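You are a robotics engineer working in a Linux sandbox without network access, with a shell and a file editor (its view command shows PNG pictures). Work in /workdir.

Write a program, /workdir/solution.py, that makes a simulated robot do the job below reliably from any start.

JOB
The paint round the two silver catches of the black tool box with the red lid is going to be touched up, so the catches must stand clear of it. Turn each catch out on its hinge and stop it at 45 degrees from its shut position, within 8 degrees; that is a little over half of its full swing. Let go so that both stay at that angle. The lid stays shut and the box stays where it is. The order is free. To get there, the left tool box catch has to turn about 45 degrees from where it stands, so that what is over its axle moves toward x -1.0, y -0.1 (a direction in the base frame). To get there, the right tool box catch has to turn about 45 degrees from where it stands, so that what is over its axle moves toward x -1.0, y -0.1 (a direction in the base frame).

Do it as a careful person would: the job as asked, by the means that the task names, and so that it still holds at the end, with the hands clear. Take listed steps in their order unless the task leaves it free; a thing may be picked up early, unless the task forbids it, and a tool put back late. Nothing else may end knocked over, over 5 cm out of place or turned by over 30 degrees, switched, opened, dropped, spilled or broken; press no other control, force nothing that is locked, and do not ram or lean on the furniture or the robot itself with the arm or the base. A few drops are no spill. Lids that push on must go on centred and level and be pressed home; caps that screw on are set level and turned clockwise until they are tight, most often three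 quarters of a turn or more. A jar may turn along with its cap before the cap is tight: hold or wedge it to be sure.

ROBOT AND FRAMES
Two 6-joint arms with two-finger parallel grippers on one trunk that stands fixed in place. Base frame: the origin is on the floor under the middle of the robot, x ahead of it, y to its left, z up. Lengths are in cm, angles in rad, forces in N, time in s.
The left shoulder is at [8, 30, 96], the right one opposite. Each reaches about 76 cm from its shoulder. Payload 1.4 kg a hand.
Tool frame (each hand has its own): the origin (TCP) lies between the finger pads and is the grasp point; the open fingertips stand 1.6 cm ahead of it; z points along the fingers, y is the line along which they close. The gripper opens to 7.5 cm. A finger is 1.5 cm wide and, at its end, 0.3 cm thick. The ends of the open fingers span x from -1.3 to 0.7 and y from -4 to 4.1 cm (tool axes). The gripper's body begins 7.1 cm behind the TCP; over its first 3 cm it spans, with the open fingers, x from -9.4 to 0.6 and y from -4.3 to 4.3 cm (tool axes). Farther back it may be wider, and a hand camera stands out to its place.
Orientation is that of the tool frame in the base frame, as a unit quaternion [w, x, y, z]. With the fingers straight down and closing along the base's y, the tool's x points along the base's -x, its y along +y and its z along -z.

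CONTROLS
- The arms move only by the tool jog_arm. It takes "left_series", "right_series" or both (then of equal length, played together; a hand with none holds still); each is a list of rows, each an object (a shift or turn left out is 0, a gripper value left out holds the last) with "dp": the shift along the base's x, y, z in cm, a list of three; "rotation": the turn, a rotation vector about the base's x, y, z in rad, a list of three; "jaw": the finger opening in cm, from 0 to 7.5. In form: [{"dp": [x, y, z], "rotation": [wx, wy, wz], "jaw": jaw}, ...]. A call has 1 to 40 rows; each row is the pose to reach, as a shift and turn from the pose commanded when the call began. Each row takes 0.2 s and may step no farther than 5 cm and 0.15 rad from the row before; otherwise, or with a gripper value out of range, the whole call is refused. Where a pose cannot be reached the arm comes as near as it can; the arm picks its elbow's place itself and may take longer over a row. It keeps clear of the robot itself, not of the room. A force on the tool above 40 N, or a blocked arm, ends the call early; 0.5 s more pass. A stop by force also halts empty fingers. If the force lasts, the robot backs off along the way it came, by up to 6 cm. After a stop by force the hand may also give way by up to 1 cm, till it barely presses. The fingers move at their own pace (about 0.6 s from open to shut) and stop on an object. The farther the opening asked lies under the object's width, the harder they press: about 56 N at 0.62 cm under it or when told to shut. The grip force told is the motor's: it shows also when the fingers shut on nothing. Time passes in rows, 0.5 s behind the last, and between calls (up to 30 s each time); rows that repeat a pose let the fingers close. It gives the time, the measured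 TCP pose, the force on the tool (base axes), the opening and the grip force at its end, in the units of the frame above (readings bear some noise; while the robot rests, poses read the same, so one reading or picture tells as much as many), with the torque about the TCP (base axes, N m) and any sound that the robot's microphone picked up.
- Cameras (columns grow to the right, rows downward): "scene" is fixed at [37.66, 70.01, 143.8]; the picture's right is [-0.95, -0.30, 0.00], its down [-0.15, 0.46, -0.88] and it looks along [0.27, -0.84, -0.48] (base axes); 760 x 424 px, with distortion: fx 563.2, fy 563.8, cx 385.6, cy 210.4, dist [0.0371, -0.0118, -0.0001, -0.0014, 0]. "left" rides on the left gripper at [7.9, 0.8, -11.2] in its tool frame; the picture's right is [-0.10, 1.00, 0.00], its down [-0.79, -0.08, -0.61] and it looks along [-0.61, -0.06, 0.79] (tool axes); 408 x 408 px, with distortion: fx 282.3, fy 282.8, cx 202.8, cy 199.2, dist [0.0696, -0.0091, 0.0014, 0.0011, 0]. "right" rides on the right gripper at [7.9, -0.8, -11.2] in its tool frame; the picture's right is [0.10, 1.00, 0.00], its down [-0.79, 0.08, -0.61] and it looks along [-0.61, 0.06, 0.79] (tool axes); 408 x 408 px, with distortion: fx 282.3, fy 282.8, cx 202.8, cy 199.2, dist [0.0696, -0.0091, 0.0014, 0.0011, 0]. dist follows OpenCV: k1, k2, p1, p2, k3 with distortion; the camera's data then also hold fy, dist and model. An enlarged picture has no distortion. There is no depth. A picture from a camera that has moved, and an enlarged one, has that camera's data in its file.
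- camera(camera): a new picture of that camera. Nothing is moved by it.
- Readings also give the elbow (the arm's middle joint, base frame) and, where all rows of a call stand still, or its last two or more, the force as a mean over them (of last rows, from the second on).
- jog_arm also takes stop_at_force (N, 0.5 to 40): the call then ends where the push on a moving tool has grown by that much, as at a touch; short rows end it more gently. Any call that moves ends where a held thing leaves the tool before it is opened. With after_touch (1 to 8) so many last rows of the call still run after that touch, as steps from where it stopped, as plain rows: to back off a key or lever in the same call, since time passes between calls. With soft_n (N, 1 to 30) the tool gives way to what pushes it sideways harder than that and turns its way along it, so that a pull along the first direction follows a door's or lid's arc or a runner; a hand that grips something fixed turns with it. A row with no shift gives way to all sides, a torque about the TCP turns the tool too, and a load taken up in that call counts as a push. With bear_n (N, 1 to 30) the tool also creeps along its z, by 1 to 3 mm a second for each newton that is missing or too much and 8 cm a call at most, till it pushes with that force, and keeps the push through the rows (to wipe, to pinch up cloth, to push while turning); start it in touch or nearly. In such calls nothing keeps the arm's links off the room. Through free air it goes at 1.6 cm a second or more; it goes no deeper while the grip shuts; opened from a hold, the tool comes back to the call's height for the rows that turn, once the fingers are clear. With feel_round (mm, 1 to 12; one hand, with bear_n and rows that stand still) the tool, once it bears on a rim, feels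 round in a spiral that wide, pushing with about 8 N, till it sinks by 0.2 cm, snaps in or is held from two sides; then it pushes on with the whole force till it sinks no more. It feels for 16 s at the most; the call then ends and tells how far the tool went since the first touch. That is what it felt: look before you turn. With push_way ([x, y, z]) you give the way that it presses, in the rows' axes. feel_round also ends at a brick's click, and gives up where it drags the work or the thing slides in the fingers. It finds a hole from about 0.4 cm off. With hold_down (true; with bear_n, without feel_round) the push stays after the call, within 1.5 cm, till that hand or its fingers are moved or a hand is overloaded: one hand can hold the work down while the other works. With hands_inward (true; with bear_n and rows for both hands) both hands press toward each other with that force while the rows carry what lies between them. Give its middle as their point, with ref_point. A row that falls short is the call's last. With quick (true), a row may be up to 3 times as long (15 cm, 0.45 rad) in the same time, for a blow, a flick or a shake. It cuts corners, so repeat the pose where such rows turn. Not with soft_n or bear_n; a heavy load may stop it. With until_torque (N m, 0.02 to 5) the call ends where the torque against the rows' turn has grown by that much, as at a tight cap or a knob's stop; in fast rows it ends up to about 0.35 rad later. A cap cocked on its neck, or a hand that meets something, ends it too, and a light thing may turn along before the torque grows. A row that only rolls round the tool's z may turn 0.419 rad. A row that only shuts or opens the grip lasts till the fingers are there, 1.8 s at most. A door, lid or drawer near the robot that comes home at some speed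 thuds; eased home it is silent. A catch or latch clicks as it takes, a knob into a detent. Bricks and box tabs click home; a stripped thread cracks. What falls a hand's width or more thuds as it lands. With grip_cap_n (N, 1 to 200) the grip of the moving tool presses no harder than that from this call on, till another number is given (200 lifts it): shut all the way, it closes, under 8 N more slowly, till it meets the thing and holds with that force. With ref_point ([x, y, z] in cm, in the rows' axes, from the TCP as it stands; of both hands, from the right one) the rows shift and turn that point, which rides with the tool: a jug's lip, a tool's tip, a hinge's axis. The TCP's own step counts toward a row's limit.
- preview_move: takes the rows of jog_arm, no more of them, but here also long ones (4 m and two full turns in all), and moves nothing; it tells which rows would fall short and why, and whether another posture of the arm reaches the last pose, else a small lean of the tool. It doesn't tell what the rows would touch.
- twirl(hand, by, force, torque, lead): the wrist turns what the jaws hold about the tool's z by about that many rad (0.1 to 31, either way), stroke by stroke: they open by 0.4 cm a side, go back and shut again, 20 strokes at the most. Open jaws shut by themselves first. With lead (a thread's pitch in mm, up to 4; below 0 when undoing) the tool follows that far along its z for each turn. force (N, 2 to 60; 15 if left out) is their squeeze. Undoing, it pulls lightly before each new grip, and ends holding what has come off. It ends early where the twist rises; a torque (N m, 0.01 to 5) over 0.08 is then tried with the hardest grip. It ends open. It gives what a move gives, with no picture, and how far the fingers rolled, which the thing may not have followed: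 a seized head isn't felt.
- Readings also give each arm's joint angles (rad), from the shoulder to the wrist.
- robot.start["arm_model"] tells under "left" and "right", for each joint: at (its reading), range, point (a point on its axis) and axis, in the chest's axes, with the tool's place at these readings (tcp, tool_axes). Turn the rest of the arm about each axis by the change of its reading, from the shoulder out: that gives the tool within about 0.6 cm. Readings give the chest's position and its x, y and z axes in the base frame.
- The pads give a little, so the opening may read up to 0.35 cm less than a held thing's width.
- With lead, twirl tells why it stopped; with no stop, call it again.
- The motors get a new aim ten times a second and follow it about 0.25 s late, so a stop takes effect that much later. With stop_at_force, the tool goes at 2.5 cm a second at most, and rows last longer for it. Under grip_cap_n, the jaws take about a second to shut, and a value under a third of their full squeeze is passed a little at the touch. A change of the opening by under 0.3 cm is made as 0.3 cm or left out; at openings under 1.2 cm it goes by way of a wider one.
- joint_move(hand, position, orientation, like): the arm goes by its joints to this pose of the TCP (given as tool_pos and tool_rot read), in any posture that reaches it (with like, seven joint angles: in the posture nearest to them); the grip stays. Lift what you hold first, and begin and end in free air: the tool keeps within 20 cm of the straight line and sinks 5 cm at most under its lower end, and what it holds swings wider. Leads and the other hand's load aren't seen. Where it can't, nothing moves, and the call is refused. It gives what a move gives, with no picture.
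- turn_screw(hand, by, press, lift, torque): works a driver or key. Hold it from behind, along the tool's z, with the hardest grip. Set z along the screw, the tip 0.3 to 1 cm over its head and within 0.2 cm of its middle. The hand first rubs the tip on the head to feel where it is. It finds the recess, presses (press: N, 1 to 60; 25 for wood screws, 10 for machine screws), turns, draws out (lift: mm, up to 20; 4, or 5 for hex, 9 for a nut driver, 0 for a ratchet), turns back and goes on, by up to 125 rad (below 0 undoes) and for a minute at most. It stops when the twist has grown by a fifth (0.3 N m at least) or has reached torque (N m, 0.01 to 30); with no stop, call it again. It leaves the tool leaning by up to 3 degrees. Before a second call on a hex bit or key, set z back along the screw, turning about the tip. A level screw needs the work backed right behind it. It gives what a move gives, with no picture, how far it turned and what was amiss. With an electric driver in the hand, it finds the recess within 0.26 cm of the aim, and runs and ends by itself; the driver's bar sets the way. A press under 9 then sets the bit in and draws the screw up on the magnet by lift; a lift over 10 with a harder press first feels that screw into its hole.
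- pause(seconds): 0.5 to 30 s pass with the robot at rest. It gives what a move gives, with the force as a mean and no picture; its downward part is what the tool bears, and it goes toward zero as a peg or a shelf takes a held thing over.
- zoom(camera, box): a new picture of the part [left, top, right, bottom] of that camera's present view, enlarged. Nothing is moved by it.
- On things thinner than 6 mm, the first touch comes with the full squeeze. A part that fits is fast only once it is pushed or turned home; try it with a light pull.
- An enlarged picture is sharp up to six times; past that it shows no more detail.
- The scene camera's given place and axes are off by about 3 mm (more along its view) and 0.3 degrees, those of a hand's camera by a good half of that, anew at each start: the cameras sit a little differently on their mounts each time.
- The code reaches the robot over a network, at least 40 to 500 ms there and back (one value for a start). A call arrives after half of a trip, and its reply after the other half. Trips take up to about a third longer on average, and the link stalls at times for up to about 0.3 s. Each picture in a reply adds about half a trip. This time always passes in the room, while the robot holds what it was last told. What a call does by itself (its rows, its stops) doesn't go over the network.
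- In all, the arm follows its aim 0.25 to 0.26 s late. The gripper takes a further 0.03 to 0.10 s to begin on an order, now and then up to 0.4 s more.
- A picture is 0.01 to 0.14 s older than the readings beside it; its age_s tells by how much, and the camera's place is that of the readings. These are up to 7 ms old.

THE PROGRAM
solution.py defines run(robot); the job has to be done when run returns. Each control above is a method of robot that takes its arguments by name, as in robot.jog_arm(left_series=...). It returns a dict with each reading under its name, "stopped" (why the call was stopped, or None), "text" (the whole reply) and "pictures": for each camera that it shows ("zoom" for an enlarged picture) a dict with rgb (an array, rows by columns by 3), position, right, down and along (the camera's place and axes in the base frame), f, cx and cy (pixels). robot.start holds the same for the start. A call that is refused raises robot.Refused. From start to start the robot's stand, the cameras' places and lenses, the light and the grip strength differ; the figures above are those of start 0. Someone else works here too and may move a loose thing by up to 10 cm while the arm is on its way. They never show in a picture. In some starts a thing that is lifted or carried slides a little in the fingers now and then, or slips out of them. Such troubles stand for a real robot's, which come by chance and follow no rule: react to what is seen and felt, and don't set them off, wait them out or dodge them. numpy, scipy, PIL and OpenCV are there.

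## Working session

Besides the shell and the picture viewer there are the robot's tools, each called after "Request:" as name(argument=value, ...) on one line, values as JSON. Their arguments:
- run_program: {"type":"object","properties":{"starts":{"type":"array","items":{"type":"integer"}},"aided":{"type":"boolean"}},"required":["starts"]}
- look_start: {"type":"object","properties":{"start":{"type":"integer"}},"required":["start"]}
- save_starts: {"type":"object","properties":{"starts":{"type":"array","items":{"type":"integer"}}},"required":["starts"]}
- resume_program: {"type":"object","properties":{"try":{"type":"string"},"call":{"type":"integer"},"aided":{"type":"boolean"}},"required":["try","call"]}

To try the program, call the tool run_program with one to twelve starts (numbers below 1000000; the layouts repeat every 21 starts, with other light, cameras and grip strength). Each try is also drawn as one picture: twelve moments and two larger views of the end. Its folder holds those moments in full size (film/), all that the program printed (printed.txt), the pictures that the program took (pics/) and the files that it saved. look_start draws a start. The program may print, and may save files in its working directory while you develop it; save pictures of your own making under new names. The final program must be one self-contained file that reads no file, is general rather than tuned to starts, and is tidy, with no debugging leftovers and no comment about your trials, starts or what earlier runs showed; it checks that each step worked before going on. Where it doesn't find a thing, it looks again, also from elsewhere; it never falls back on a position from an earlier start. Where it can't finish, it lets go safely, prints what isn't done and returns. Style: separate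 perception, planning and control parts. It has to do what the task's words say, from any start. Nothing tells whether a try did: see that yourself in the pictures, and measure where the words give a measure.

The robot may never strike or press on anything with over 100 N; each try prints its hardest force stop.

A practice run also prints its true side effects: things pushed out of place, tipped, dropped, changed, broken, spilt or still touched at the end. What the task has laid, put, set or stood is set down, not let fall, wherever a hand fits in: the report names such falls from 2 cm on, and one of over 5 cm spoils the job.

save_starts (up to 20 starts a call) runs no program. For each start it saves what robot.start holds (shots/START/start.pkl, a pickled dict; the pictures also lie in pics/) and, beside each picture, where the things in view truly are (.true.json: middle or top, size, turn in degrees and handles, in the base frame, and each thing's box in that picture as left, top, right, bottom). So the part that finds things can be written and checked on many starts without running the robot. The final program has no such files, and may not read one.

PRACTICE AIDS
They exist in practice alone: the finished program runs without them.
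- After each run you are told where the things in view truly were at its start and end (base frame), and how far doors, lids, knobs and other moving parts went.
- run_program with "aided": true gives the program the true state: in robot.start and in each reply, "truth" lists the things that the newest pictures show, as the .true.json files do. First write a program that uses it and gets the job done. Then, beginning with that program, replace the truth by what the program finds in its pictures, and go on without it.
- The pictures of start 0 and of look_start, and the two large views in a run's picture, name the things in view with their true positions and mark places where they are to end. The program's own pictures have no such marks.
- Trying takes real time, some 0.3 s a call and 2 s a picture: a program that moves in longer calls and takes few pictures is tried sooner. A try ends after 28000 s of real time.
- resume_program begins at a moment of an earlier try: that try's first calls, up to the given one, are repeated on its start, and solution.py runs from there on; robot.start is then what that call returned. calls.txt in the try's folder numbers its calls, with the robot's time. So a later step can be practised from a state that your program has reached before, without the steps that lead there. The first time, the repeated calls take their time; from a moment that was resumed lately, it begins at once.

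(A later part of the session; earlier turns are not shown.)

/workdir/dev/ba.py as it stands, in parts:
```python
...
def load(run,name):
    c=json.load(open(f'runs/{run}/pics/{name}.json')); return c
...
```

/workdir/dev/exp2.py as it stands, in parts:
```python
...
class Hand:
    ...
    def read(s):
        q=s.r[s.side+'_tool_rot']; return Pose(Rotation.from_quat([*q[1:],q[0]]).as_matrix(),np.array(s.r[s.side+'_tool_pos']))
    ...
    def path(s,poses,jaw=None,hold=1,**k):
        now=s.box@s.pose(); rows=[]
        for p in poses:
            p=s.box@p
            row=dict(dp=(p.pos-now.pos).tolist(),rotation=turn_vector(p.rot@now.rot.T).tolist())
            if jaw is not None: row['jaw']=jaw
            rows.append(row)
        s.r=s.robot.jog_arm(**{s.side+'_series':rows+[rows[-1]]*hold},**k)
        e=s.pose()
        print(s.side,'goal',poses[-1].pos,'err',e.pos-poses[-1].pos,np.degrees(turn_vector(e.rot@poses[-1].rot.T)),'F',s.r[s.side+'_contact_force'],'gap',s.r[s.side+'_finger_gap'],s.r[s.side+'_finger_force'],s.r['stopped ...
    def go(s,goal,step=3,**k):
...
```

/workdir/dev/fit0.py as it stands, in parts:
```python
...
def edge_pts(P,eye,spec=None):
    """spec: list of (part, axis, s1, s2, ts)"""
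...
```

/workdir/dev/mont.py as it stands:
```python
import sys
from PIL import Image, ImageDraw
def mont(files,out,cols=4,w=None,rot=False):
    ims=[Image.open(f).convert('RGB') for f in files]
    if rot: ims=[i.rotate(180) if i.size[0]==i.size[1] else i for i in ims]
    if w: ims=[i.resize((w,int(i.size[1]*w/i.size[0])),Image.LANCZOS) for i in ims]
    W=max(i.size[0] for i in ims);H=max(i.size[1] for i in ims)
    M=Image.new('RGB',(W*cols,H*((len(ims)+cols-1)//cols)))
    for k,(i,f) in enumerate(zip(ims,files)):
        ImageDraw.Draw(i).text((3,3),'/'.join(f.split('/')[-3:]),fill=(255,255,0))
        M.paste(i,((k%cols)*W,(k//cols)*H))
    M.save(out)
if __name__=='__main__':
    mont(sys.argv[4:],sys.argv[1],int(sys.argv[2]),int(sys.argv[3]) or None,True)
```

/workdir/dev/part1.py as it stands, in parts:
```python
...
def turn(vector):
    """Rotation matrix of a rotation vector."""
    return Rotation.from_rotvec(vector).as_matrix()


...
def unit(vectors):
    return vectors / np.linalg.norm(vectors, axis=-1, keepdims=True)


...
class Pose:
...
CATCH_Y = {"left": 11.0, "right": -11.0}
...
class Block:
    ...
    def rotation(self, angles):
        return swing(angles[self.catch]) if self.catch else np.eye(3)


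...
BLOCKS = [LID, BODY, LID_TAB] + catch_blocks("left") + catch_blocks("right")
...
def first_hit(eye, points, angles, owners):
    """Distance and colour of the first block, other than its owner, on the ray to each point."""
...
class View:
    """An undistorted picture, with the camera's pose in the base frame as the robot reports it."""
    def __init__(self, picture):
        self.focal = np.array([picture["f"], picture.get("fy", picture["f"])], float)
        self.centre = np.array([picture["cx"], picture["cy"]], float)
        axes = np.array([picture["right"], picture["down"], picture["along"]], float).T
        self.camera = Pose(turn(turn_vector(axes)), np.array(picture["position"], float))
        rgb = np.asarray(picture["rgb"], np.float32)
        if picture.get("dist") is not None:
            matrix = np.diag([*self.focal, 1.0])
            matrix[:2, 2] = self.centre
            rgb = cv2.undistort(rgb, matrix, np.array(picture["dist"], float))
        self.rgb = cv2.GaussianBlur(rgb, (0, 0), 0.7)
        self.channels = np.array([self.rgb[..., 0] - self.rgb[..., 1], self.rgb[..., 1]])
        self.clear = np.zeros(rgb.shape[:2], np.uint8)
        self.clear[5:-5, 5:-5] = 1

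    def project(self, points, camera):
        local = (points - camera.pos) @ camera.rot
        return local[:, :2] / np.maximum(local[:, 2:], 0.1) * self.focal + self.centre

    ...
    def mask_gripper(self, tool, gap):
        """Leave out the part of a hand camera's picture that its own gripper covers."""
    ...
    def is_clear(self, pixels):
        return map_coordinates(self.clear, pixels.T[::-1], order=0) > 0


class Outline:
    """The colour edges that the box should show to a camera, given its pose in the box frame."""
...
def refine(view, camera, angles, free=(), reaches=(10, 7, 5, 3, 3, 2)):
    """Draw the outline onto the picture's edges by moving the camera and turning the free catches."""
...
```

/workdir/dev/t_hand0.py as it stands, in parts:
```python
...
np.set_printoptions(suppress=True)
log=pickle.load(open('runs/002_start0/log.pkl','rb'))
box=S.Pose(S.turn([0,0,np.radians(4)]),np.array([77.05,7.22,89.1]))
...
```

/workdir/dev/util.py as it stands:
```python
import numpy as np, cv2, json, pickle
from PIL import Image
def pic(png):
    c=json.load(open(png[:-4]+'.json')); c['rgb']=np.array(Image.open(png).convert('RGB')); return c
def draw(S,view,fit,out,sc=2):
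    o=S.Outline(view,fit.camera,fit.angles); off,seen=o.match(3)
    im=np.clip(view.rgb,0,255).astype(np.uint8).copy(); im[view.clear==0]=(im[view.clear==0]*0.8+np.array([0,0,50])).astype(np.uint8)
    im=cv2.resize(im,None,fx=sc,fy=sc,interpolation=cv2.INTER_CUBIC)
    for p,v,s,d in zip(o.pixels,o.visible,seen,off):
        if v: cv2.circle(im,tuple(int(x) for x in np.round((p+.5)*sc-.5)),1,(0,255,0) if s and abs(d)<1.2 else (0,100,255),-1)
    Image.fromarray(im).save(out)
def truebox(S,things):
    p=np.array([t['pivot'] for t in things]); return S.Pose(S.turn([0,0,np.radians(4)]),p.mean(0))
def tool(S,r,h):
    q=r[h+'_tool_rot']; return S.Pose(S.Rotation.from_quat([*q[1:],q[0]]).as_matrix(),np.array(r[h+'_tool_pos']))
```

```bash
cd /workdir; cat runs/005_start0/printed.txt
```

```text
left goal [-20.  11.   9.] err [-0.22  0.06  0.35] [-0.29  0.15 -0.17] F [-4.4, 1.1, -0.4] gap 7.49 0.1 None q4 1.588 []
   LOOK far at [-19.93  11.19   8.3 ] off [ 0.28  0.15 -1.05] [2.11 2.34 1.85] angle 0.0 TRUE {'left': 0.0, 'right': 0.0} {'': (236, 237), 'left': (74, 74), 'right': (34, 54)}
left goal [-12.  11.   7.] err [ 0.15 -0.17  0.2 ] [ 0.53 -0.72 -0.23] F [-1.8, 0.4, 0.8] gap 7.49 0.0 None q4 1.618 []
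   LOOK mid at [-11.47  10.23   6.47] off [ 0.7  -0.42 -1.78] [1.46 0.32 2.23] angle 0.0 TRUE {'left': 0.0, 'right': 0.0} {'': (129, 132), 'left': (74, 74), 'right': (0, 0)}
left goal [-7.  11.   5.5] err [-0.08 -0.   -0.12] [ 0.91  0.58 -0.34] F [-3.9, 0.7, 2.6] gap 7.49 0.1 None q4 1.688 []
   LOOK n7 at [-6.54 10.81  5.63] off [ 1.26 -0.56 -1.53] [0.89 1.87 2.1 ] angle 0.0 TRUE {'left': 0.0, 'right': 0.0} {'': (61, 100), 'left': (74, 74), 'right': (0, 0)}
left goal [-3.5 11.   5.5] err [-0.12 -0.16  0.19] [ 0.05 -0.43  0.  ] F [-5.8, 0.8, 2.1] gap 7.49 0.0 None q4 1.534 []
   LOOK n3 at [-3.54 10.8   5.84] off [ 1.33 -0.59 -1.38] [0.22 2.88 1.85] angle 0.0 TRUE {'left': 0.0, 'right': 0.0} {'': (51, 84), 'left': (72, 74), 'right': (0, 0)}
left goal [-1.3 11.   5.5] err [0.12 0.1  0.07] [-0.24  0.04 -0.08] F [-7.0, 0.9, 1.3] gap 7.49 0.1 None q4 1.395 []
   LOOK n1 at [-1.18 11.1   5.55] off [ 1.34 -0.59 -1.4 ] [0.17 3.35 1.77] angle 0.0 TRUE {'left': 0.0, 'right': 0.0} {'': (39, 70), 'left': (72, 74), 'right': (0, 0)}
left goal [-1.3 11.   5.5] err [ 0.14  0.07 -0.05] [ 0.05  0.26 -0.16] F [-2.3, 0.6, 2.0] gap 7.49 0.1 None q4 1.393 []
   LOOK n1 at [-1.14 11.12  5.47] off [ 1.36 -0.54 -1.38] [0.18 3.37 1.77] angle 0.0 TRUE {'left': 0.0, 'right': 0.0} {'': (38, 70), 'left': (74, 74), 'right': (0, 0)}
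left goal [-1.14 11.12  5.47] err [-0.01 -0.11  0.15] [ 0.15 -0.33 -0.17] F [-3.1, 0.4, 1.1] gap 3.98 13.6 None q4 1.393 []
   LOOK grip at [-1.13 10.95  5.62] off [ 1.38 -0.6  -1.38] [0.05 3.4  1.74] angle 0.2 TRUE {'left': 0.2, 'right': 0.0} {'': (37, 72), 'left': (54, 56), 'right': (0, 0)}
left goal [-1.9  10.95  5.48] err [ 0.28 -0.04  0.1 ] [-0.46 -1.78 -0.23] F [7.5, -2.1, 0.7] gap 3.98 13.3 None q4 1.433 []
   LOOK pull at [-1.53 10.98  5.53] off [ 1.46 -0.52 -1.42] [-0.01  3.55  1.79] angle 4.4 TRUE {'left': 4.7, 'right': 0.0} {'': (42, 73), 'left': (54, 57), 'right': (0, 0)}
left goal [-2.56 10.95  5.27] err [ 0.2  -0.06  0.04] [-0.06  0.06 -0.27] F [8.0, -1.9, 0.4] gap 3.98 13.9 None q4 1.48 []
   LOOK pull at [-2.37 10.95  5.35] off [ 1.45 -0.46 -1.39] [-0.01  3.55  1.94] angle 13.2 TRUE {'left': 14.7, 'right': 0.0} {'': (53, 76), 'left': (54, 58), 'right': (0, 0)}
left goal [-3.45 10.95  4.84] err [-0.05 -0.03 -0.02] [-0.06  0.23 -0.28] F [5.9, -2.7, 1.0] gap 3.98 14.1 None q4 1.55 []
   LOOK pull at [-3.43 10.97  4.92] off [ 1.52 -0.4  -1.29] [-0.18  3.75  2.18] angle 22.1 TRUE {'left': 28.7, 'right': 0.0} {'': (69, 83), 'left': (49, 59), 'right': (0, 0)}
left goal [-4.24 10.95  4.26] err [ 0.07 -0.05  0.06] [ 0.02 -0.13  0.03] F [6.8, -1.1, 0.8] gap 3.98 13.8 None q4 1.597 []
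   LOOK pull at [-4.33 10.98  4.31] off [ 1.35 -0.33 -1.29] [0.27 4.5  1.46] angle 34.2 TRUE {'left': 39.3, 'right': 0.0} {'': (72, 89), 'left': (50, 59), 'right': (0, 0)}
left goal [-4.92 10.95  3.55] err [-0.04  0.02  0.18] [ 0.17  0.19 -0.04] F [5.8, -0.3, 0.1] gap 3.98 13.9 None q4 1.634 []
   LOOK pull at [-4.92 11.    3.76] off [ 1.39 -0.3  -1.27] [0.26 4.66 1.36] angle 44.1 TRUE {'left': 47.8, 'right': 0.0} {'': (86, 92), 'left': (51, 59), 'right': (0, 0)}
left goal [-4.92 11.    3.76] err [0.01 0.04 0.04] [-0.   -0.16 -0.  ] F [-0.1, -0.4, -0.1] gap 7.49 0.0 None q4 1.634 []
   LOOK open at [-4.93 10.98  3.7 ] off [ 1.38 -0.37 -1.37] [0.38 4.42 1.3 ] angle 45.8 TRUE {'left': 47.9, 'right': 0.0} {'': (72, 91), 'left': (66, 74), 'right': (0, 0)}
left goal [-9.  11.   3.5] err [-0.31  0.48 -2.14] [1.2  2.83 0.64] F [4.8, -1.2, -3.2] gap 7.49 0.1 None q4 1.861 []
   LOOK b9 at [-9.33 11.65  1.48] off [ 1.34 -0.2  -1.24] [0.36 4.24 1.71] angle 45.2 TRUE {'left': 47.9, 'right': 0.0} {'': (107, 110), 'left': (65, 74), 'right': (0, 0)}
left goal [-12.  11.   7.] err [-0.3   0.24 -0.09] [-0.11 -0.37  1.28] F [0.0, 1.3, -3.1] gap 7.49 0.1 None q4 1.731 []
   LOOK mid at [-13.08  11.63   6.76] off [ 0.53  0.14 -1.39] [1.47 2.66 0.98] angle 45.1 TRUE {'left': 47.9, 'right': 0.0} {'': (128, 129), 'left': (64, 74), 'right': (0, 0)}
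left goal [-16.  11.   5.] err [ 0.26 -0.21  0.36] [-0.34  0.31 -0.26] F [6.1, -2.1, -0.8] gap 7.49 0.1 None q4 1.838 []
   LOOK mid2 at [-15.61  10.62   5.58] off [ 0.67 -0.03 -1.18] [1.62 3.31 1.76] angle 42.9 TRUE {'left': 47.9, 'right': 0.0} {'': (171, 176), 'left': (61, 74), 'right': (7, 30)}
left goal [-20.  11.   9.] err [-0.09  0.23 -0.34] [ 0.09 -0.11  1.03] F [1.1, -0.6, -2.2] gap 7.49 0.0 None q4 1.7 []
   LOOK far at [-20.4   11.45   8.63] off [ 0.35  0.17 -1.21] [2.01 2.51 1.81] angle 44.0 TRUE {'left': 47.9, 'right': 0.0} {'': (258, 259), 'left': (67, 76), 'right': (40, 69)}
left goal [-35.7   25.3   -0.76] err [-0.09 -0.44  1.16] [-0.53 -0.88  0.46] F [-9.2, -0.7, -2.2] gap 7.49 0.1 None q4 1.62 []
right goal [-20. -11.   9.] err [-0.27 -0.02  0.46] [ 0.22 -0.02  0.08] F [-1.9, -0.8, 0.3] gap 7.49 0.0 None q4 1.251 []
   LOOK far at [-21.05 -11.01  10.03] off [-0.78 -0.04  0.57] [-1.23 -2.73  0.21] angle 0.0 TRUE {'left': 47.9, 'right': 0.0} {'': (267, 270), 'left': (28, 56), 'right': (73, 73)}
right goal [-12. -11.   7.] err [-0.06 -0.04 -0.17] [-0.16  0.33  0.15] F [-6.2, -2.8, 0.2] gap 7.49 0.0 None q4 1.079 []
   LOOK mid at [-11.9  -10.42   6.18] off [-0.66  0.59 -0.08] [-0.95 -5.5  -1.35] angle 0.0 TRUE {'left': 47.9, 'right': 0.0} {'': (125, 132), 'left': (0, 0), 'right': (73, 74)}
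right goal [ -7.  -11.    5.5] err [0.22 0.15 0.81] [-0.48 -0.81  0.44] F [-5.5, -2.6, 2.2] gap 7.49 0.2 None q4 1.176 []
   LOOK n7 at [ -6.82 -10.98   6.7 ] off [-0.69  0.45  0.32] [-0.76 -3.73 -1.64] angle 0.0 TRUE {'left': 47.9, 'right': 0.0} {'': (70, 103), 'left': (0, 0), 'right': (73, 74)}
right goal [ -3.5 -11.    5.5] err [ 0.13  0.09 -0.29] [ 0.07 -0.14  0.09] F [-8.1, -3.4, 1.4] gap 7.49 0.0 None q4 0.876 []
   LOOK n3 at [ -3.27 -10.91   5.37] off [-0.6   0.46  0.47] [-0.45 -2.48 -1.57] angle 0.0 TRUE {'left': 47.9, 'right': 0.0} {'': (45, 82), 'left': (0, 0), 'right': (73, 74)}
right goal [ -1.3 -11.    5.5] err [-0.16 -0.06  0.04] [ 0.29  0.2  -0.34] F [-7.8, -2.3, 0.9] gap 7.49 0.0 None q4 0.642 []
   LOOK n1 at [ -1.48 -11.07   5.54] off [-0.61  0.44  0.47] [-0.46 -2.15 -1.5 ] angle 0.0 TRUE {'left': 47.9, 'right': 0.0} {'': (37, 71), 'left': (0, 0), 'right': (73, 74)}
right goal [ -1.3 -11.    5.5] err [-0.01  0.01 -0.28] [-0.28  0.31 -0.03] F [-7.9, -4.3, 0.5] gap 7.49 0.1 None q4 0.613 []
   LOOK n1 at [ -1.27 -10.98   5.22] off [-0.58  0.46  0.47] [-0.45 -2.09 -1.55] angle 0.0 TRUE {'left': 47.9, 'right': 0.0} {'': (37, 72), 'left': (0, 0), 'right': (73, 74)}
right goal [ -1.27 -10.98   5.22] err [0.08 0.12 0.18] [-0.11 -0.48  0.41] F [-1.5, -0.8, 2.0] gap 3.98 12.2 None q4 0.604 []
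   LOOK grip at [ -1.2  -10.82   5.4 ] off [-0.59  0.5   0.47] [-0.35 -2.   -1.61] angle -0.0 TRUE {'left': 47.9, 'right': 0.2} {'': (37, 71), 'left': (0, 0), 'right': (52, 56)}
right goal [ -1.95 -10.82   5.26] err [0.31 0.04 0.03] [ 0.41 -1.48  0.34] F [1.8, 0.5, -0.4] gap 3.98 12.4 None q4 0.714 []
   LOOK pull at [ -1.57 -10.85   5.3 ] off [-0.51  0.42  0.48] [-0.22 -1.86 -1.62] angle 4.1 TRUE {'left': 47.9, 'right': 4.8} {'': (41, 74), 'left': (0, 0), 'right': (53, 55)}
right goal [ -2.58 -10.82   5.06] err [0.16 0.07 0.26] [ 0.51 -0.53  0.57] F [7.5, 2.1, 0.0] gap 3.98 12.7 None q4 0.819 []
   LOOK pull at [ -1.93 -10.83   5.35] off [-0.02  0.38  0.51] [-0.21 -1.9  -1.59] angle 8.0 TRUE {'left': 47.9, 'right': 9.0} {'': (48, 75), 'left': (0, 0), 'right': (56, 57)}
right goal [ -3.43 -10.82   4.64] err [ 0.15 -0.06  0.64] [ 0.2  -0.64 -0.39] F [8.6, 4.2, 0.4] gap 3.98 12.4 None q4 0.965 []
   LOOK pull at [ -2.13 -10.81   5.3 ] off [1.11 0.52 0.54] [-0.25 -1.88 -0.55] angle 10.1 TRUE {'left': 47.9, 'right': 11.2} {'': (49, 77), 'left': (0, 0), 'right': (56, 57)}
right goal [ -4.19 -10.82   4.08] err [ 0.24 -0.1   1.1 ] [ 0.23 -1.27 -0.23] F [7.8, 3.3, 1.3] gap 3.98 12.3 None q4 1.131 []
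   LOOK pull at [ -2.47 -10.83   5.25] off [2.58 0.71 0.6 ] [-0.19 -1.91  0.67] angle 13.5 TRUE {'left': 48.0, 'right': 15.1} {'': (53, 79), 'left': (0, 0), 'right': (57, 59)}
right goal [ -4.84 -10.82   3.39] err [0.25 0.06 1.52] [ 0.26 -2.28  0.35] F [6.3, 1.6, 3.0] gap 3.98 13.0 None q4 1.295 []
   LOOK pull at [ -3.69 -10.82   4.87] off [3.48 0.72 0.57] [-1.73 -0.75  4.08] angle 29.1 TRUE {'left': 48.0, 'right': 24.6} {'': (46, 92), 'left': (0, 0), 'right': (48, 61)}
right goal [ -3.69 -10.82   4.87] err [-0.71 -0.27 -2.47] [-1.77  4.62 -0.8 ] F [-0.3, -0.4, 1.3] gap 7.49 0.1 None q4 1.316 []
   LOOK open at [ -4.84 -11.31   2.04] off [3.06 0.47 0.2 ] [-5.13 -0.92  7.37] angle 40.6 TRUE {'left': 48.0, 'right': 24.6} {'': (35, 93), 'left': (0, 0), 'right': (43, 73)}
right goal [ -9.  -11.    3.5] err [-0.42 -0.13 -2.88] [-0.96  3.32  0.42] F [4.9, 2.6, -1.9] gap 7.49 0.1 None q4 1.56 []
   LOOK b9 at [ -9.13 -11.77   0.59] off [ 3.39 -0.15  0.17] [-4.22 -2.04  6.29] angle 37.1 TRUE {'left': 48.0, 'right': 24.6} {'': (54, 108), 'left': (0, 0), 'right': (57, 74)}
right goal [-12. -11.   7.] err [-0.02 -0.17 -0.08] [-2.44 -0.24 -2.04] F [-1.7, -0.2, -1.9] gap 7.49 0.2 None q4 1.302 []
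   LOOK mid at [-11.9  -10.69   7.01] off [3.48 0.34 0.27] [-1.19 -3.82  3.12] angle 23.8 TRUE {'left': 48.0, 'right': 24.6} {'': (124, 124), 'left': (0, 0), 'right': (71, 74)}
right goal [-16. -11.   5.] err [0.17 0.15 0.52] [ 0.21 -0.14 -0.39] F [7.9, 5.3, -0.4] gap 7.49 0.0 None q4 1.569 []
   LOOK mid2 at [-15.88 -11.28   5.77] off [ 3.47 -0.1   0.52] [-1.24 -2.62  3.67] angle 21.5 TRUE {'left': 48.0, 'right': 24.6} {'': (182, 187), 'left': (0, 1), 'right': (65, 74)}
right goal [-20. -11.   9.] err [ 0.14 -0.07 -0.13] [-1.38 -0.12  0.13] F [5.9, 3.2, -0.7] gap 7.49 0.1 None q4 1.351 []
   LOOK far at [-19.83 -11.35   8.9 ] off [ 3.52 -0.38  0.54] [-1.27 -2.86  4.13] angle 22.1 TRUE {'left': 48.0, 'right': 24.6} {'': (256, 256), 'left': (25, 50), 'right': (71, 73)}
right goal [-40.19 -34.27  -0.81] err [0.09 0.07 1.13] [ 0.33 -1.86 -0.68] F [0.8, 0.1, 1.6] gap 7.49 0.1 None q4 1.634 []
```

View /workdir/runs/005_start0/film.png

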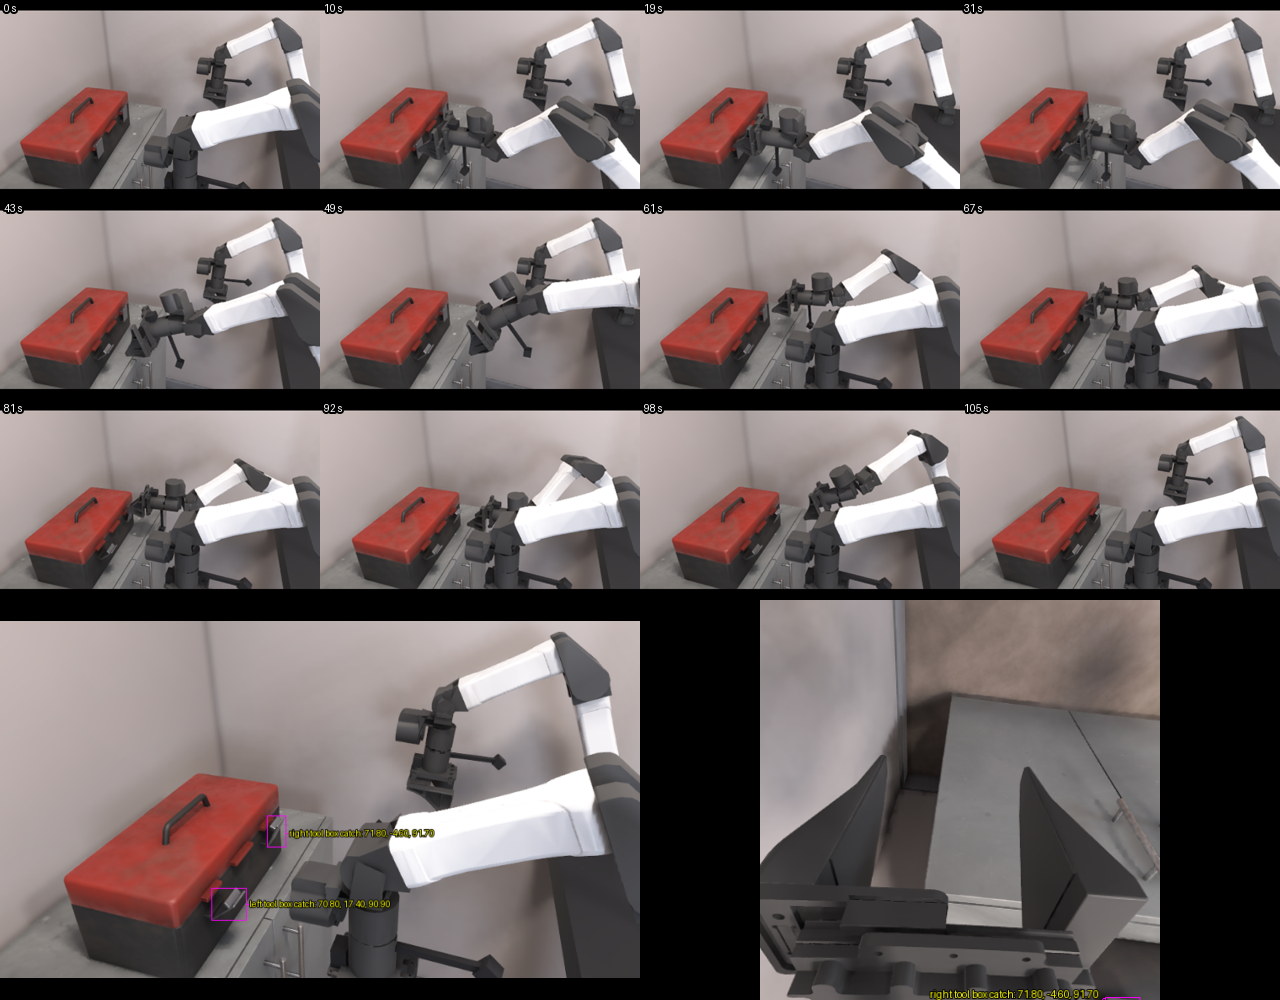

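```bash
cd /workdir; ls runs/005_start0/pics/*.png | xargs -n1 basename | tr '\n' ' '; python3 dev/mont.py /tmp/a.png 5 400 $(ls runs/005_start0/pics/*_left.png | sed -n '7,10p;12,17p') $(ls runs/005_start0/pics/*_right.png | sed -n '7,10p;12,17p')
```

```text
000_left.png 000_right.png 000_scene.png 002_left.png 005_left.png 007_left.png 009_left.png 012_left.png 014_left.png 017_left.png 019_left.png 022_left.png 024_left.png 027_left.png 029_left.png 032_left.png 034_left.png 037_left.png 039_left.png 042_left.png 046_right.png 048_right.png 050_right.png 053_right.png 055_right.png 058_right.png 060_right.png 063_right.png 065_right.png 068_right.png 070_right.png 073_right.png 075_right.png 078_right.png 080_right.png 083_right.png 085_right.png 
```

View /tmp/a.png

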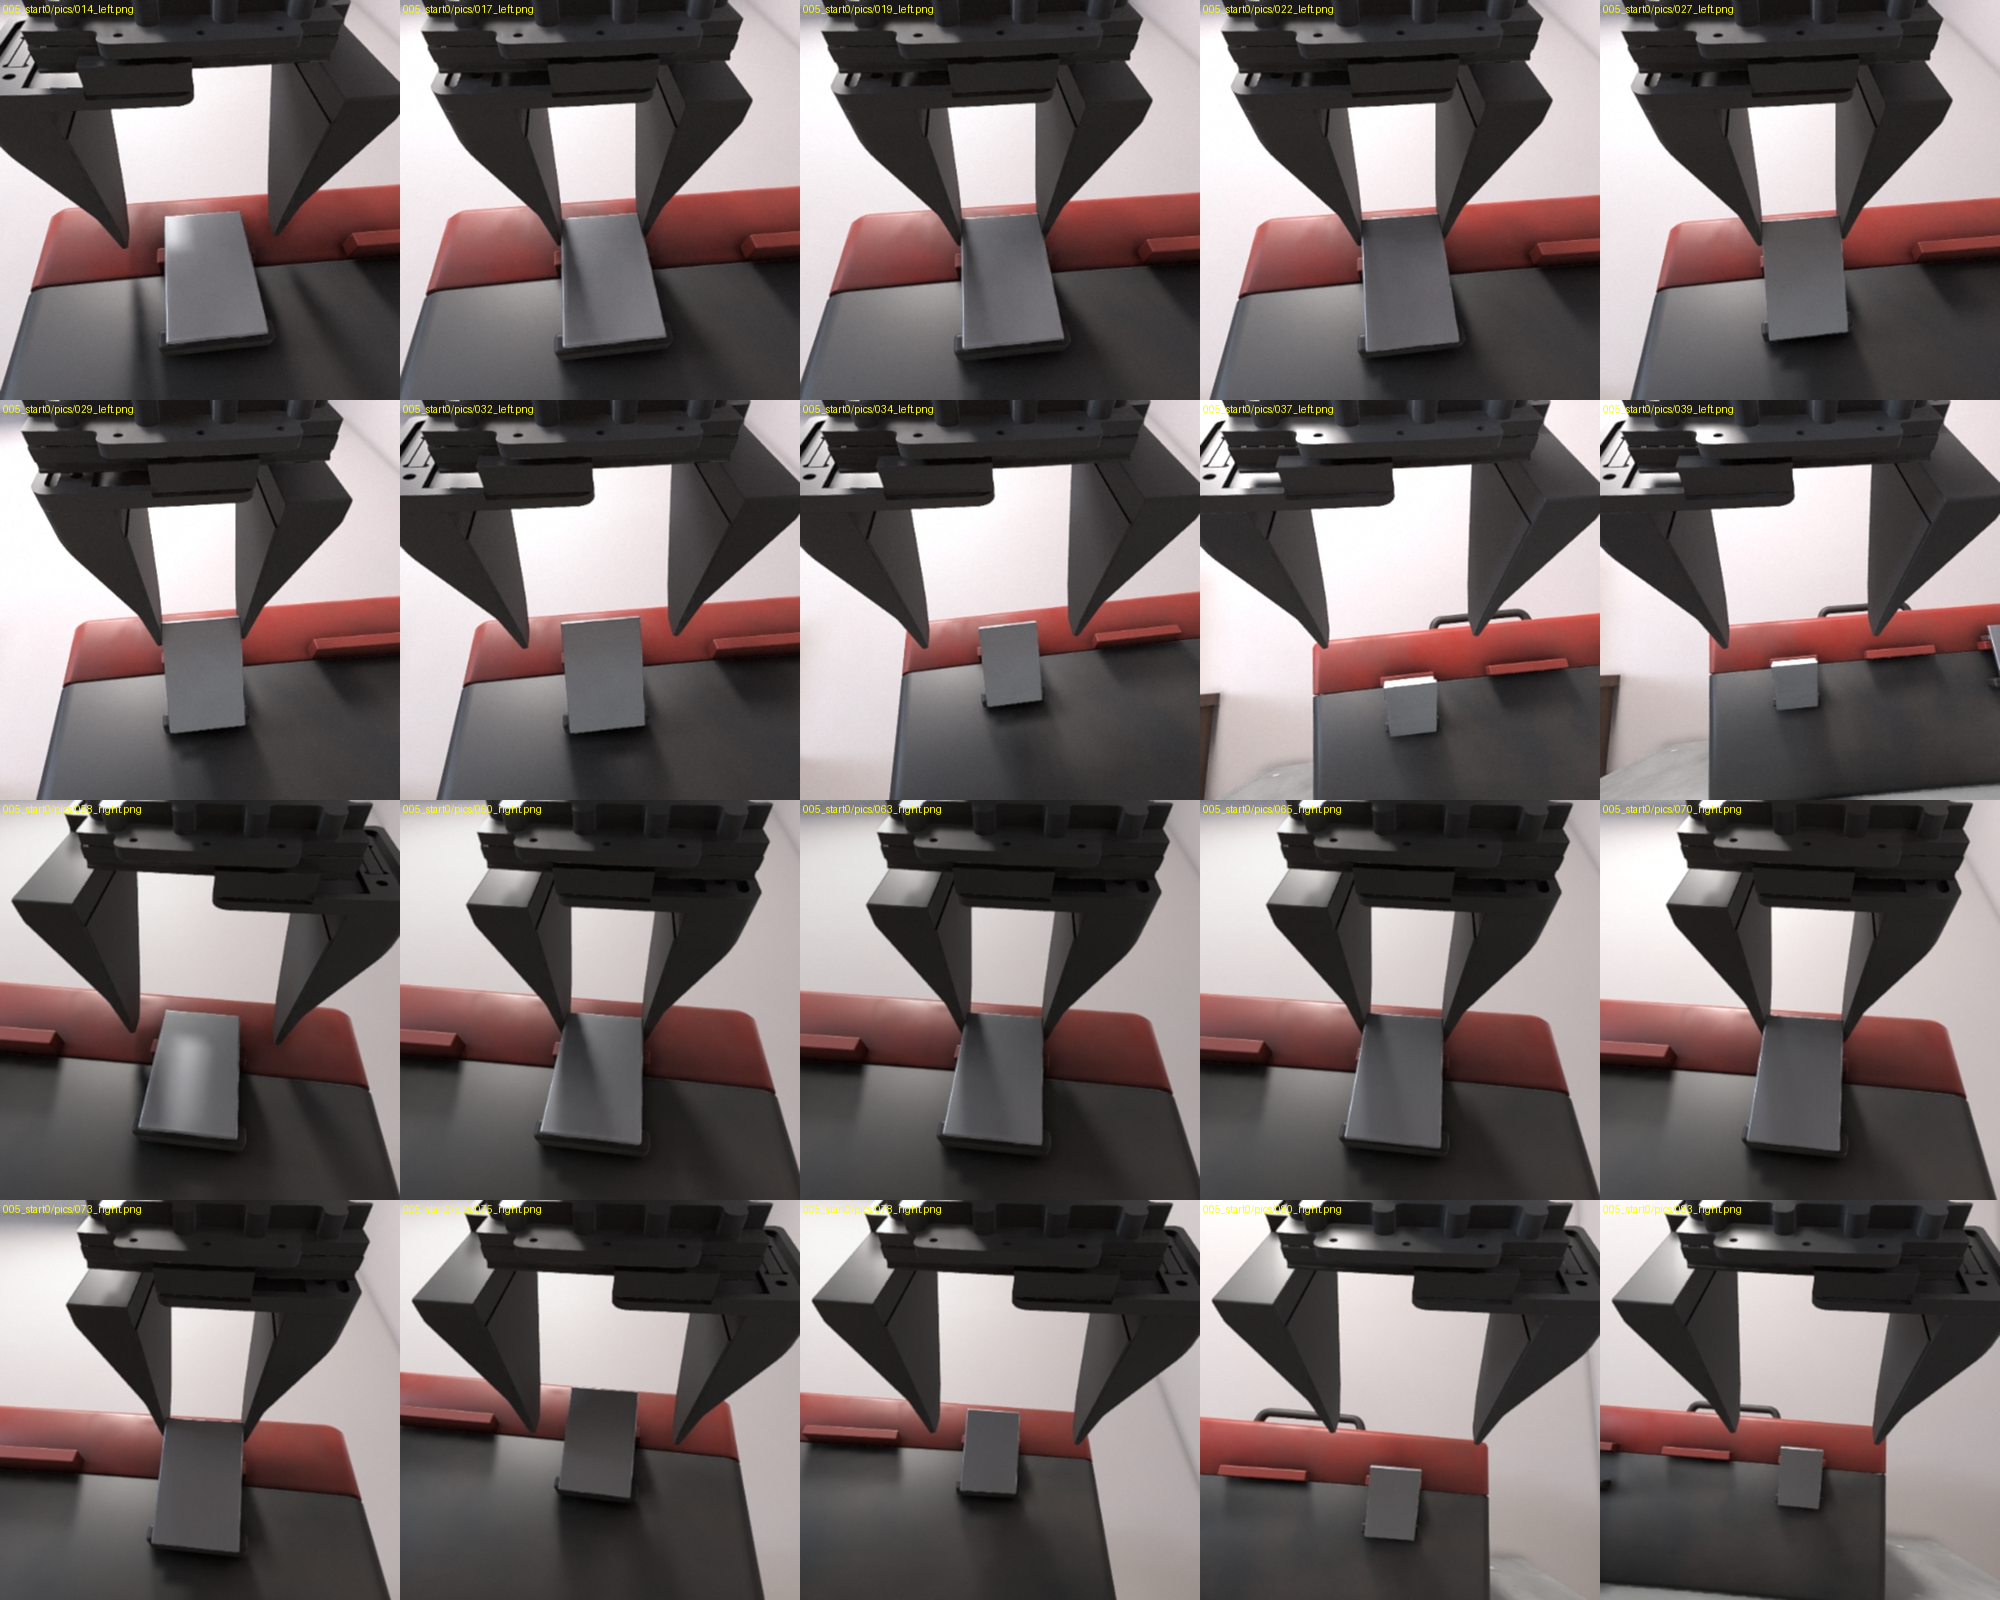

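```bash
cd /workdir; python3 - <<'EOF'
s=open('dev/part1.py').read()
s=s.replace('''        if picture.get("dist") is not None:
            matrix = np.diag([*self.focal, 1.0])
            matrix[:2, 2] = self.centre
            rgb = cv2.undistort(rgb, matrix, np.array(picture["dist"], float))
''','''        filled = np.ones(rgb.shape[:2], np.uint8)
        if picture.get("dist") is not None:
            matrix = np.diag([*self.focal, 1.0])
            matrix[:2, 2] = self.centre
            rgb, filled = (cv2.undistort(image, matrix, np.array(picture["dist"], float)) for image in (rgb, filled))
''').replace('''        self.clear = np.zeros(rgb.shape[:2], np.uint8)
        self.clear[5:-5, 5:-5] = 1
''','''        self.clear = cv2.erode(filled, np.ones((11, 11), np.uint8), borderValue=0)
''')
open('dev/part1.py','w').write(s)
EOF
cat > dev/fit2.py <<'EOF'
import sys; sys.path.insert(0,'dev')
import part1 as S
from util import *
from scipy.optimize import least_squares
from scipy.sparse import lil_matrix
np.set_printoptions(suppress=True,precision=2)
D=dict(pf=-0.75,pb=-0.45,p0=0.03,p1=5.92,pw=2.0,hx=0.75,h0=4.5,h1=5.0,lx=-0.2,l0=3.67,bt=3.67,l1=4.45,lw=2.4,bf=1.0,bb=21.,bw=20.,top=8.8,bot=-9.1,r=1.05,rb=1.2,ins=0.,tw=3.5,k0=.05,k1=.72)
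def blocks(d):
    B=S.Block
    out=[B(S.RED,(d['bf'],-d['bw'],d['l0']),(d['bb'],d['bw'],d['top']),d['r'],.5),B(S.BLACK,(d['bf']+d['ins'],-d['bw']+d['ins'],d['bot']),(d['bb'],d['bw']-d['ins'],d['bt']),d['rb'],.5),B(S.RED,(d['lx'],-d['tw'],d['l0']),(d['bf'],d['tw'],d['l1']))]
    for s in S.SIDES:
        y=S.CATCH_Y[s]
        out+=[B(S.SILVER,(d['pf'],y-d['pw'],d['p0']),(d['pb'],y+d['pw'],d['p1']),catch=s),B(S.SILVER,(d['pb'],y-d['pw'],d['h0']),(d['hx'],y+d['pw'],d['h1']),catch=s),
              B(S.RED,(d['lx'],y-d['lw'],d['l0']),(d['bf'],y+d['lw'],d['l1'])),B(S.BLACK,(d['lx'],y-d['lw'],d['k0']),(d['bf'],y+d['lw'],d['k1']))]
    return out
import fit0
def P(d,ang):
    bl=blocks(d); return [(b.colour,np.array(b.low),np.array(b.high),b.radius,(0 if i==0 else 1 if i==1 else None),b.rotation(ang)) for i,b in enumerate(bl)]
data=[]
for run in sys.argv[1:]:
  for e in pickle.load(open(run+'/log.pkl','rb')):
    v=S.View(e['pic']); v.mask_gripper(tool(S,e['r'],e['side']),e['r'][e['side']+'_finger_gap'])
    ang={s:np.radians(e['truth'].get(s,0)) for s in S.SIDES}
    cam=S.Pose(*e['fit']); f=S.refine(v,cam,ang,reaches=(10,7,5,5,3,3,3,2))
    data.append([e,v,ang,f.camera])
def match(v,PP,cam,ang,rng):
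    (Q,N,T,I),spec=fit0.edge_pts(PP,cam.pos)
    own=np.array([p[0] for p in PP])[I]; dist=np.linalg.norm(Q-cam.pos,axis=1); px=N*(dist/v.focal[0])[:,None]
    ci,_=S.first_hit(cam.pos,Q-px,ang,I); co,mo=S.first_hit(cam.pos,Q+1.5*px,ang,I); _,m2=S.first_hit(cam.pos,Q+3*px,ang,I)
    keep=(np.minimum(ci,co)>dist-.2)&(mo!=own)&(mo==m2)&~((own==2)&(mo==3))&((Q-cam.pos)@cam.rot[:,2]>.5*dist)
    o=S.Outline.__new__(S.Outline); o.view=v; o.pixels=v.project(Q,cam); o.along=S.unit(v.project(Q+.01*T,cam)-o.pixels+1e-9)
    ac=o.along[:,::-1]*[1,-1]; ac*=np.sign((ac*(v.project(Q+.01*N,cam)-o.pixels)).sum(1))[:,None]
    o.channel=np.where((own==0)|(mo==0),0,1); o.uphill=ac*np.where(np.where(o.channel==0,mo==0,own==1),1,-1)[:,None]; o.visible=v.is_clear(o.pixels)&keep
    off,seen=o.match(rng); return spec,o.pixels+o.uphill*off[:,None],o.uphill,seen
N=[n for n in D if n not in ('bb',)]; D0=dict(D)
for it in range(7):
    S.BLOCKS[:]=blocks(D); H=np.zeros((len(N),)*2); g=np.zeros(len(N)); st=[]; allr=[]
    for e,v,ang,cam in data:
        PP=P(D,ang); spec,uu,n,seen=match(v,PP,cam,ang,3)
        Q=fit0.edge_pts(PP,cam.pos,spec)[0][0]
        res=lambda Q,c:((v.project(Q,c)-uu)*n).sum(1)[seen]
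        r=res(Q,cam); allr.append(r)
        Jc=np.array([(res(Q,S.Pose(S.turn(x[3:])@cam.rot,cam.pos+x[:3]))-r)/1e-4 for x in 1e-4*np.eye(6)]).T
        Jd=np.array([(res(fit0.edge_pts(P({**D,k:D[k]+1e-3},ang),cam.pos,spec)[0][0],cam)-r)/1e-3 for k in N]).T
        w=1/(1+(r/.8)**2); A=np.linalg.inv((Jc.T*w)@Jc+np.diag([1]*3+[400]*3)); Bm=(Jc.T*w)@Jd; b=(Jc.T*w)@r
        H+=(Jd.T*w)@Jd-Bm.T@A@Bm; g+=(Jd.T*w)@r-Bm.T@A@b; st.append((A,Bm,b))
    pr=1/0.05**2*np.ones(len(N)); x=-np.linalg.solve(H+np.diag(pr),g+pr*np.array([D[k]-D0[k] for k in N]))
    for k,dx in zip(N,x): D[k]+=dx
    for d,(A,Bm,b) in zip(data,st):
        c=-A@(b+Bm@x); d[3]=S.Pose(S.turn(c[3:])@d[3].rot,d[3].pos+c[:3])
    print(np.median(abs(np.concatenate(allr))).round(3),{k:round(float(D[k]),3) for k in N},flush=True)
EOF
time python3 dev/fit2.py runs/005_start0
```

```text
0.272 {'pf': -0.702, 'pb': -0.504, 'p0': -0.024, 'p1': 5.9, 'pw': 2.015, 'hx': 0.735, 'h0': 4.496, 'h1': 5.005, 'lx': -0.225, 'l0': 3.593, 'bt': 3.562, 'l1': 4.423, 'lw': 2.429, 'bf': 1.007, 'bw': 19.934, 'top': 8.719, 'bot': -8.984, 'r': 0.988, 'rb': 1.062, 'ins': -0.011, 'tw': 3.491, 'k0': 0.05, 'k1': 0.72}
0.193 {'pf': -0.704, 'pb': -0.532, 'p0': -0.018, 'p1': 5.896, 'pw': 2.014, 'hx': 0.728, 'h0': 4.503, 'h1': 5.009, 'lx': -0.23, 'l0': 3.578, 'bt': 3.538, 'l1': 4.425, 'lw': 2.432, 'bf': 1.017, 'bw': 19.903, 'top': 8.691, 'bot': -8.957, 'r': 0.955, 'rb': 1.048, 'ins': -0.023, 'tw': 3.487, 'k0': 0.05, 'k1': 0.72}
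0.181 {'pf': -0.709, 'pb': -0.539, 'p0': -0.013, 'p1': 5.893, 'pw': 2.012, 'hx': 0.727, 'h0': 4.512, 'h1': 5.016, 'lx': -0.228, 'l0': 3.57, 'bt': 3.533, 'l1': 4.428, 'lw': 2.426, 'bf': 1.031, 'bw': 19.894, 'top': 8.681, 'bot': -8.955, 'r': 0.935, 'rb': 1.049, 'ins': -0.032, 'tw': 3.484, 'k0': 0.05, 'k1': 0.72}
0.179 {'pf': -0.711, 'pb': -0.54, 'p0': -0.01, 'p1': 5.891, 'pw': 2.011, 'hx': 0.736, 'h0': 4.518, 'h1': 5.016, 'lx': -0.227, 'l0': 3.565, 'bt': 3.532, 'l1': 4.43, 'lw': 2.421, 'bf': 1.039, 'bw': 19.891, 'top': 8.675, 'bot': -8.958, 'r': 0.924, 'rb': 1.05, 'ins': -0.036, 'tw': 3.483, 'k0': 0.05, 'k1': 0.72}
0.179 {'pf': -0.712, 'pb': -0.54, 'p0': -0.009, 'p1': 5.89, 'pw': 2.011, 'hx': 0.768, 'h0': 4.521, 'h1': 5.021, 'lx': -0.229, 'l0': 3.561, 'bt': 3.527, 'l1': 4.433, 'lw': 2.416, 'bf': 1.036, 'bw': 19.887, 'top': 8.669, 'bot': -8.963, 'r': 0.921, 'rb': 1.066, 'ins': -0.042, 'tw': 3.484, 'k0': 0.05, 'k1': 0.72}
0.184 {'pf': -0.713, 'pb': -0.544, 'p0': -0.013, 'p1': 5.886, 'pw': 2.011, 'hx': 0.794, 'h0': 4.523, 'h1': 5.025, 'lx': -0.231, 'l0': 3.555, 'bt': 3.527, 'l1': 4.434, 'lw': 2.408, 'bf': 1.045, 'bw': 19.889, 'top': 8.664, 'bot': -8.968, 'r': 0.913, 'rb': 1.051, 'ins': -0.041, 'tw': 3.484, 'k0': 0.05, 'k1': 0.72}
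0.185 {'pf': -0.712, 'pb': -0.541, 'p0': -0.011, 'p1': 5.887, 'pw': 2.011, 'hx': 0.81, 'h0': 4.525, 'h1': 5.028, 'lx': -0.233, 'l0': 3.554, 'bt': 3.523, 'l1': 4.436, 'lw': 2.408, 'bf': 1.039, 'bw': 19.887, 'top': 8.66, 'bot': -8.968, 'r': 0.915, 'rb': 1.064, 'ins': -0.044, 'tw': 3.484, 'k0': 0.05, 'k1': 0.72}
real	0m19.498s
user	0m15.936s
sys	0m0.459s
```

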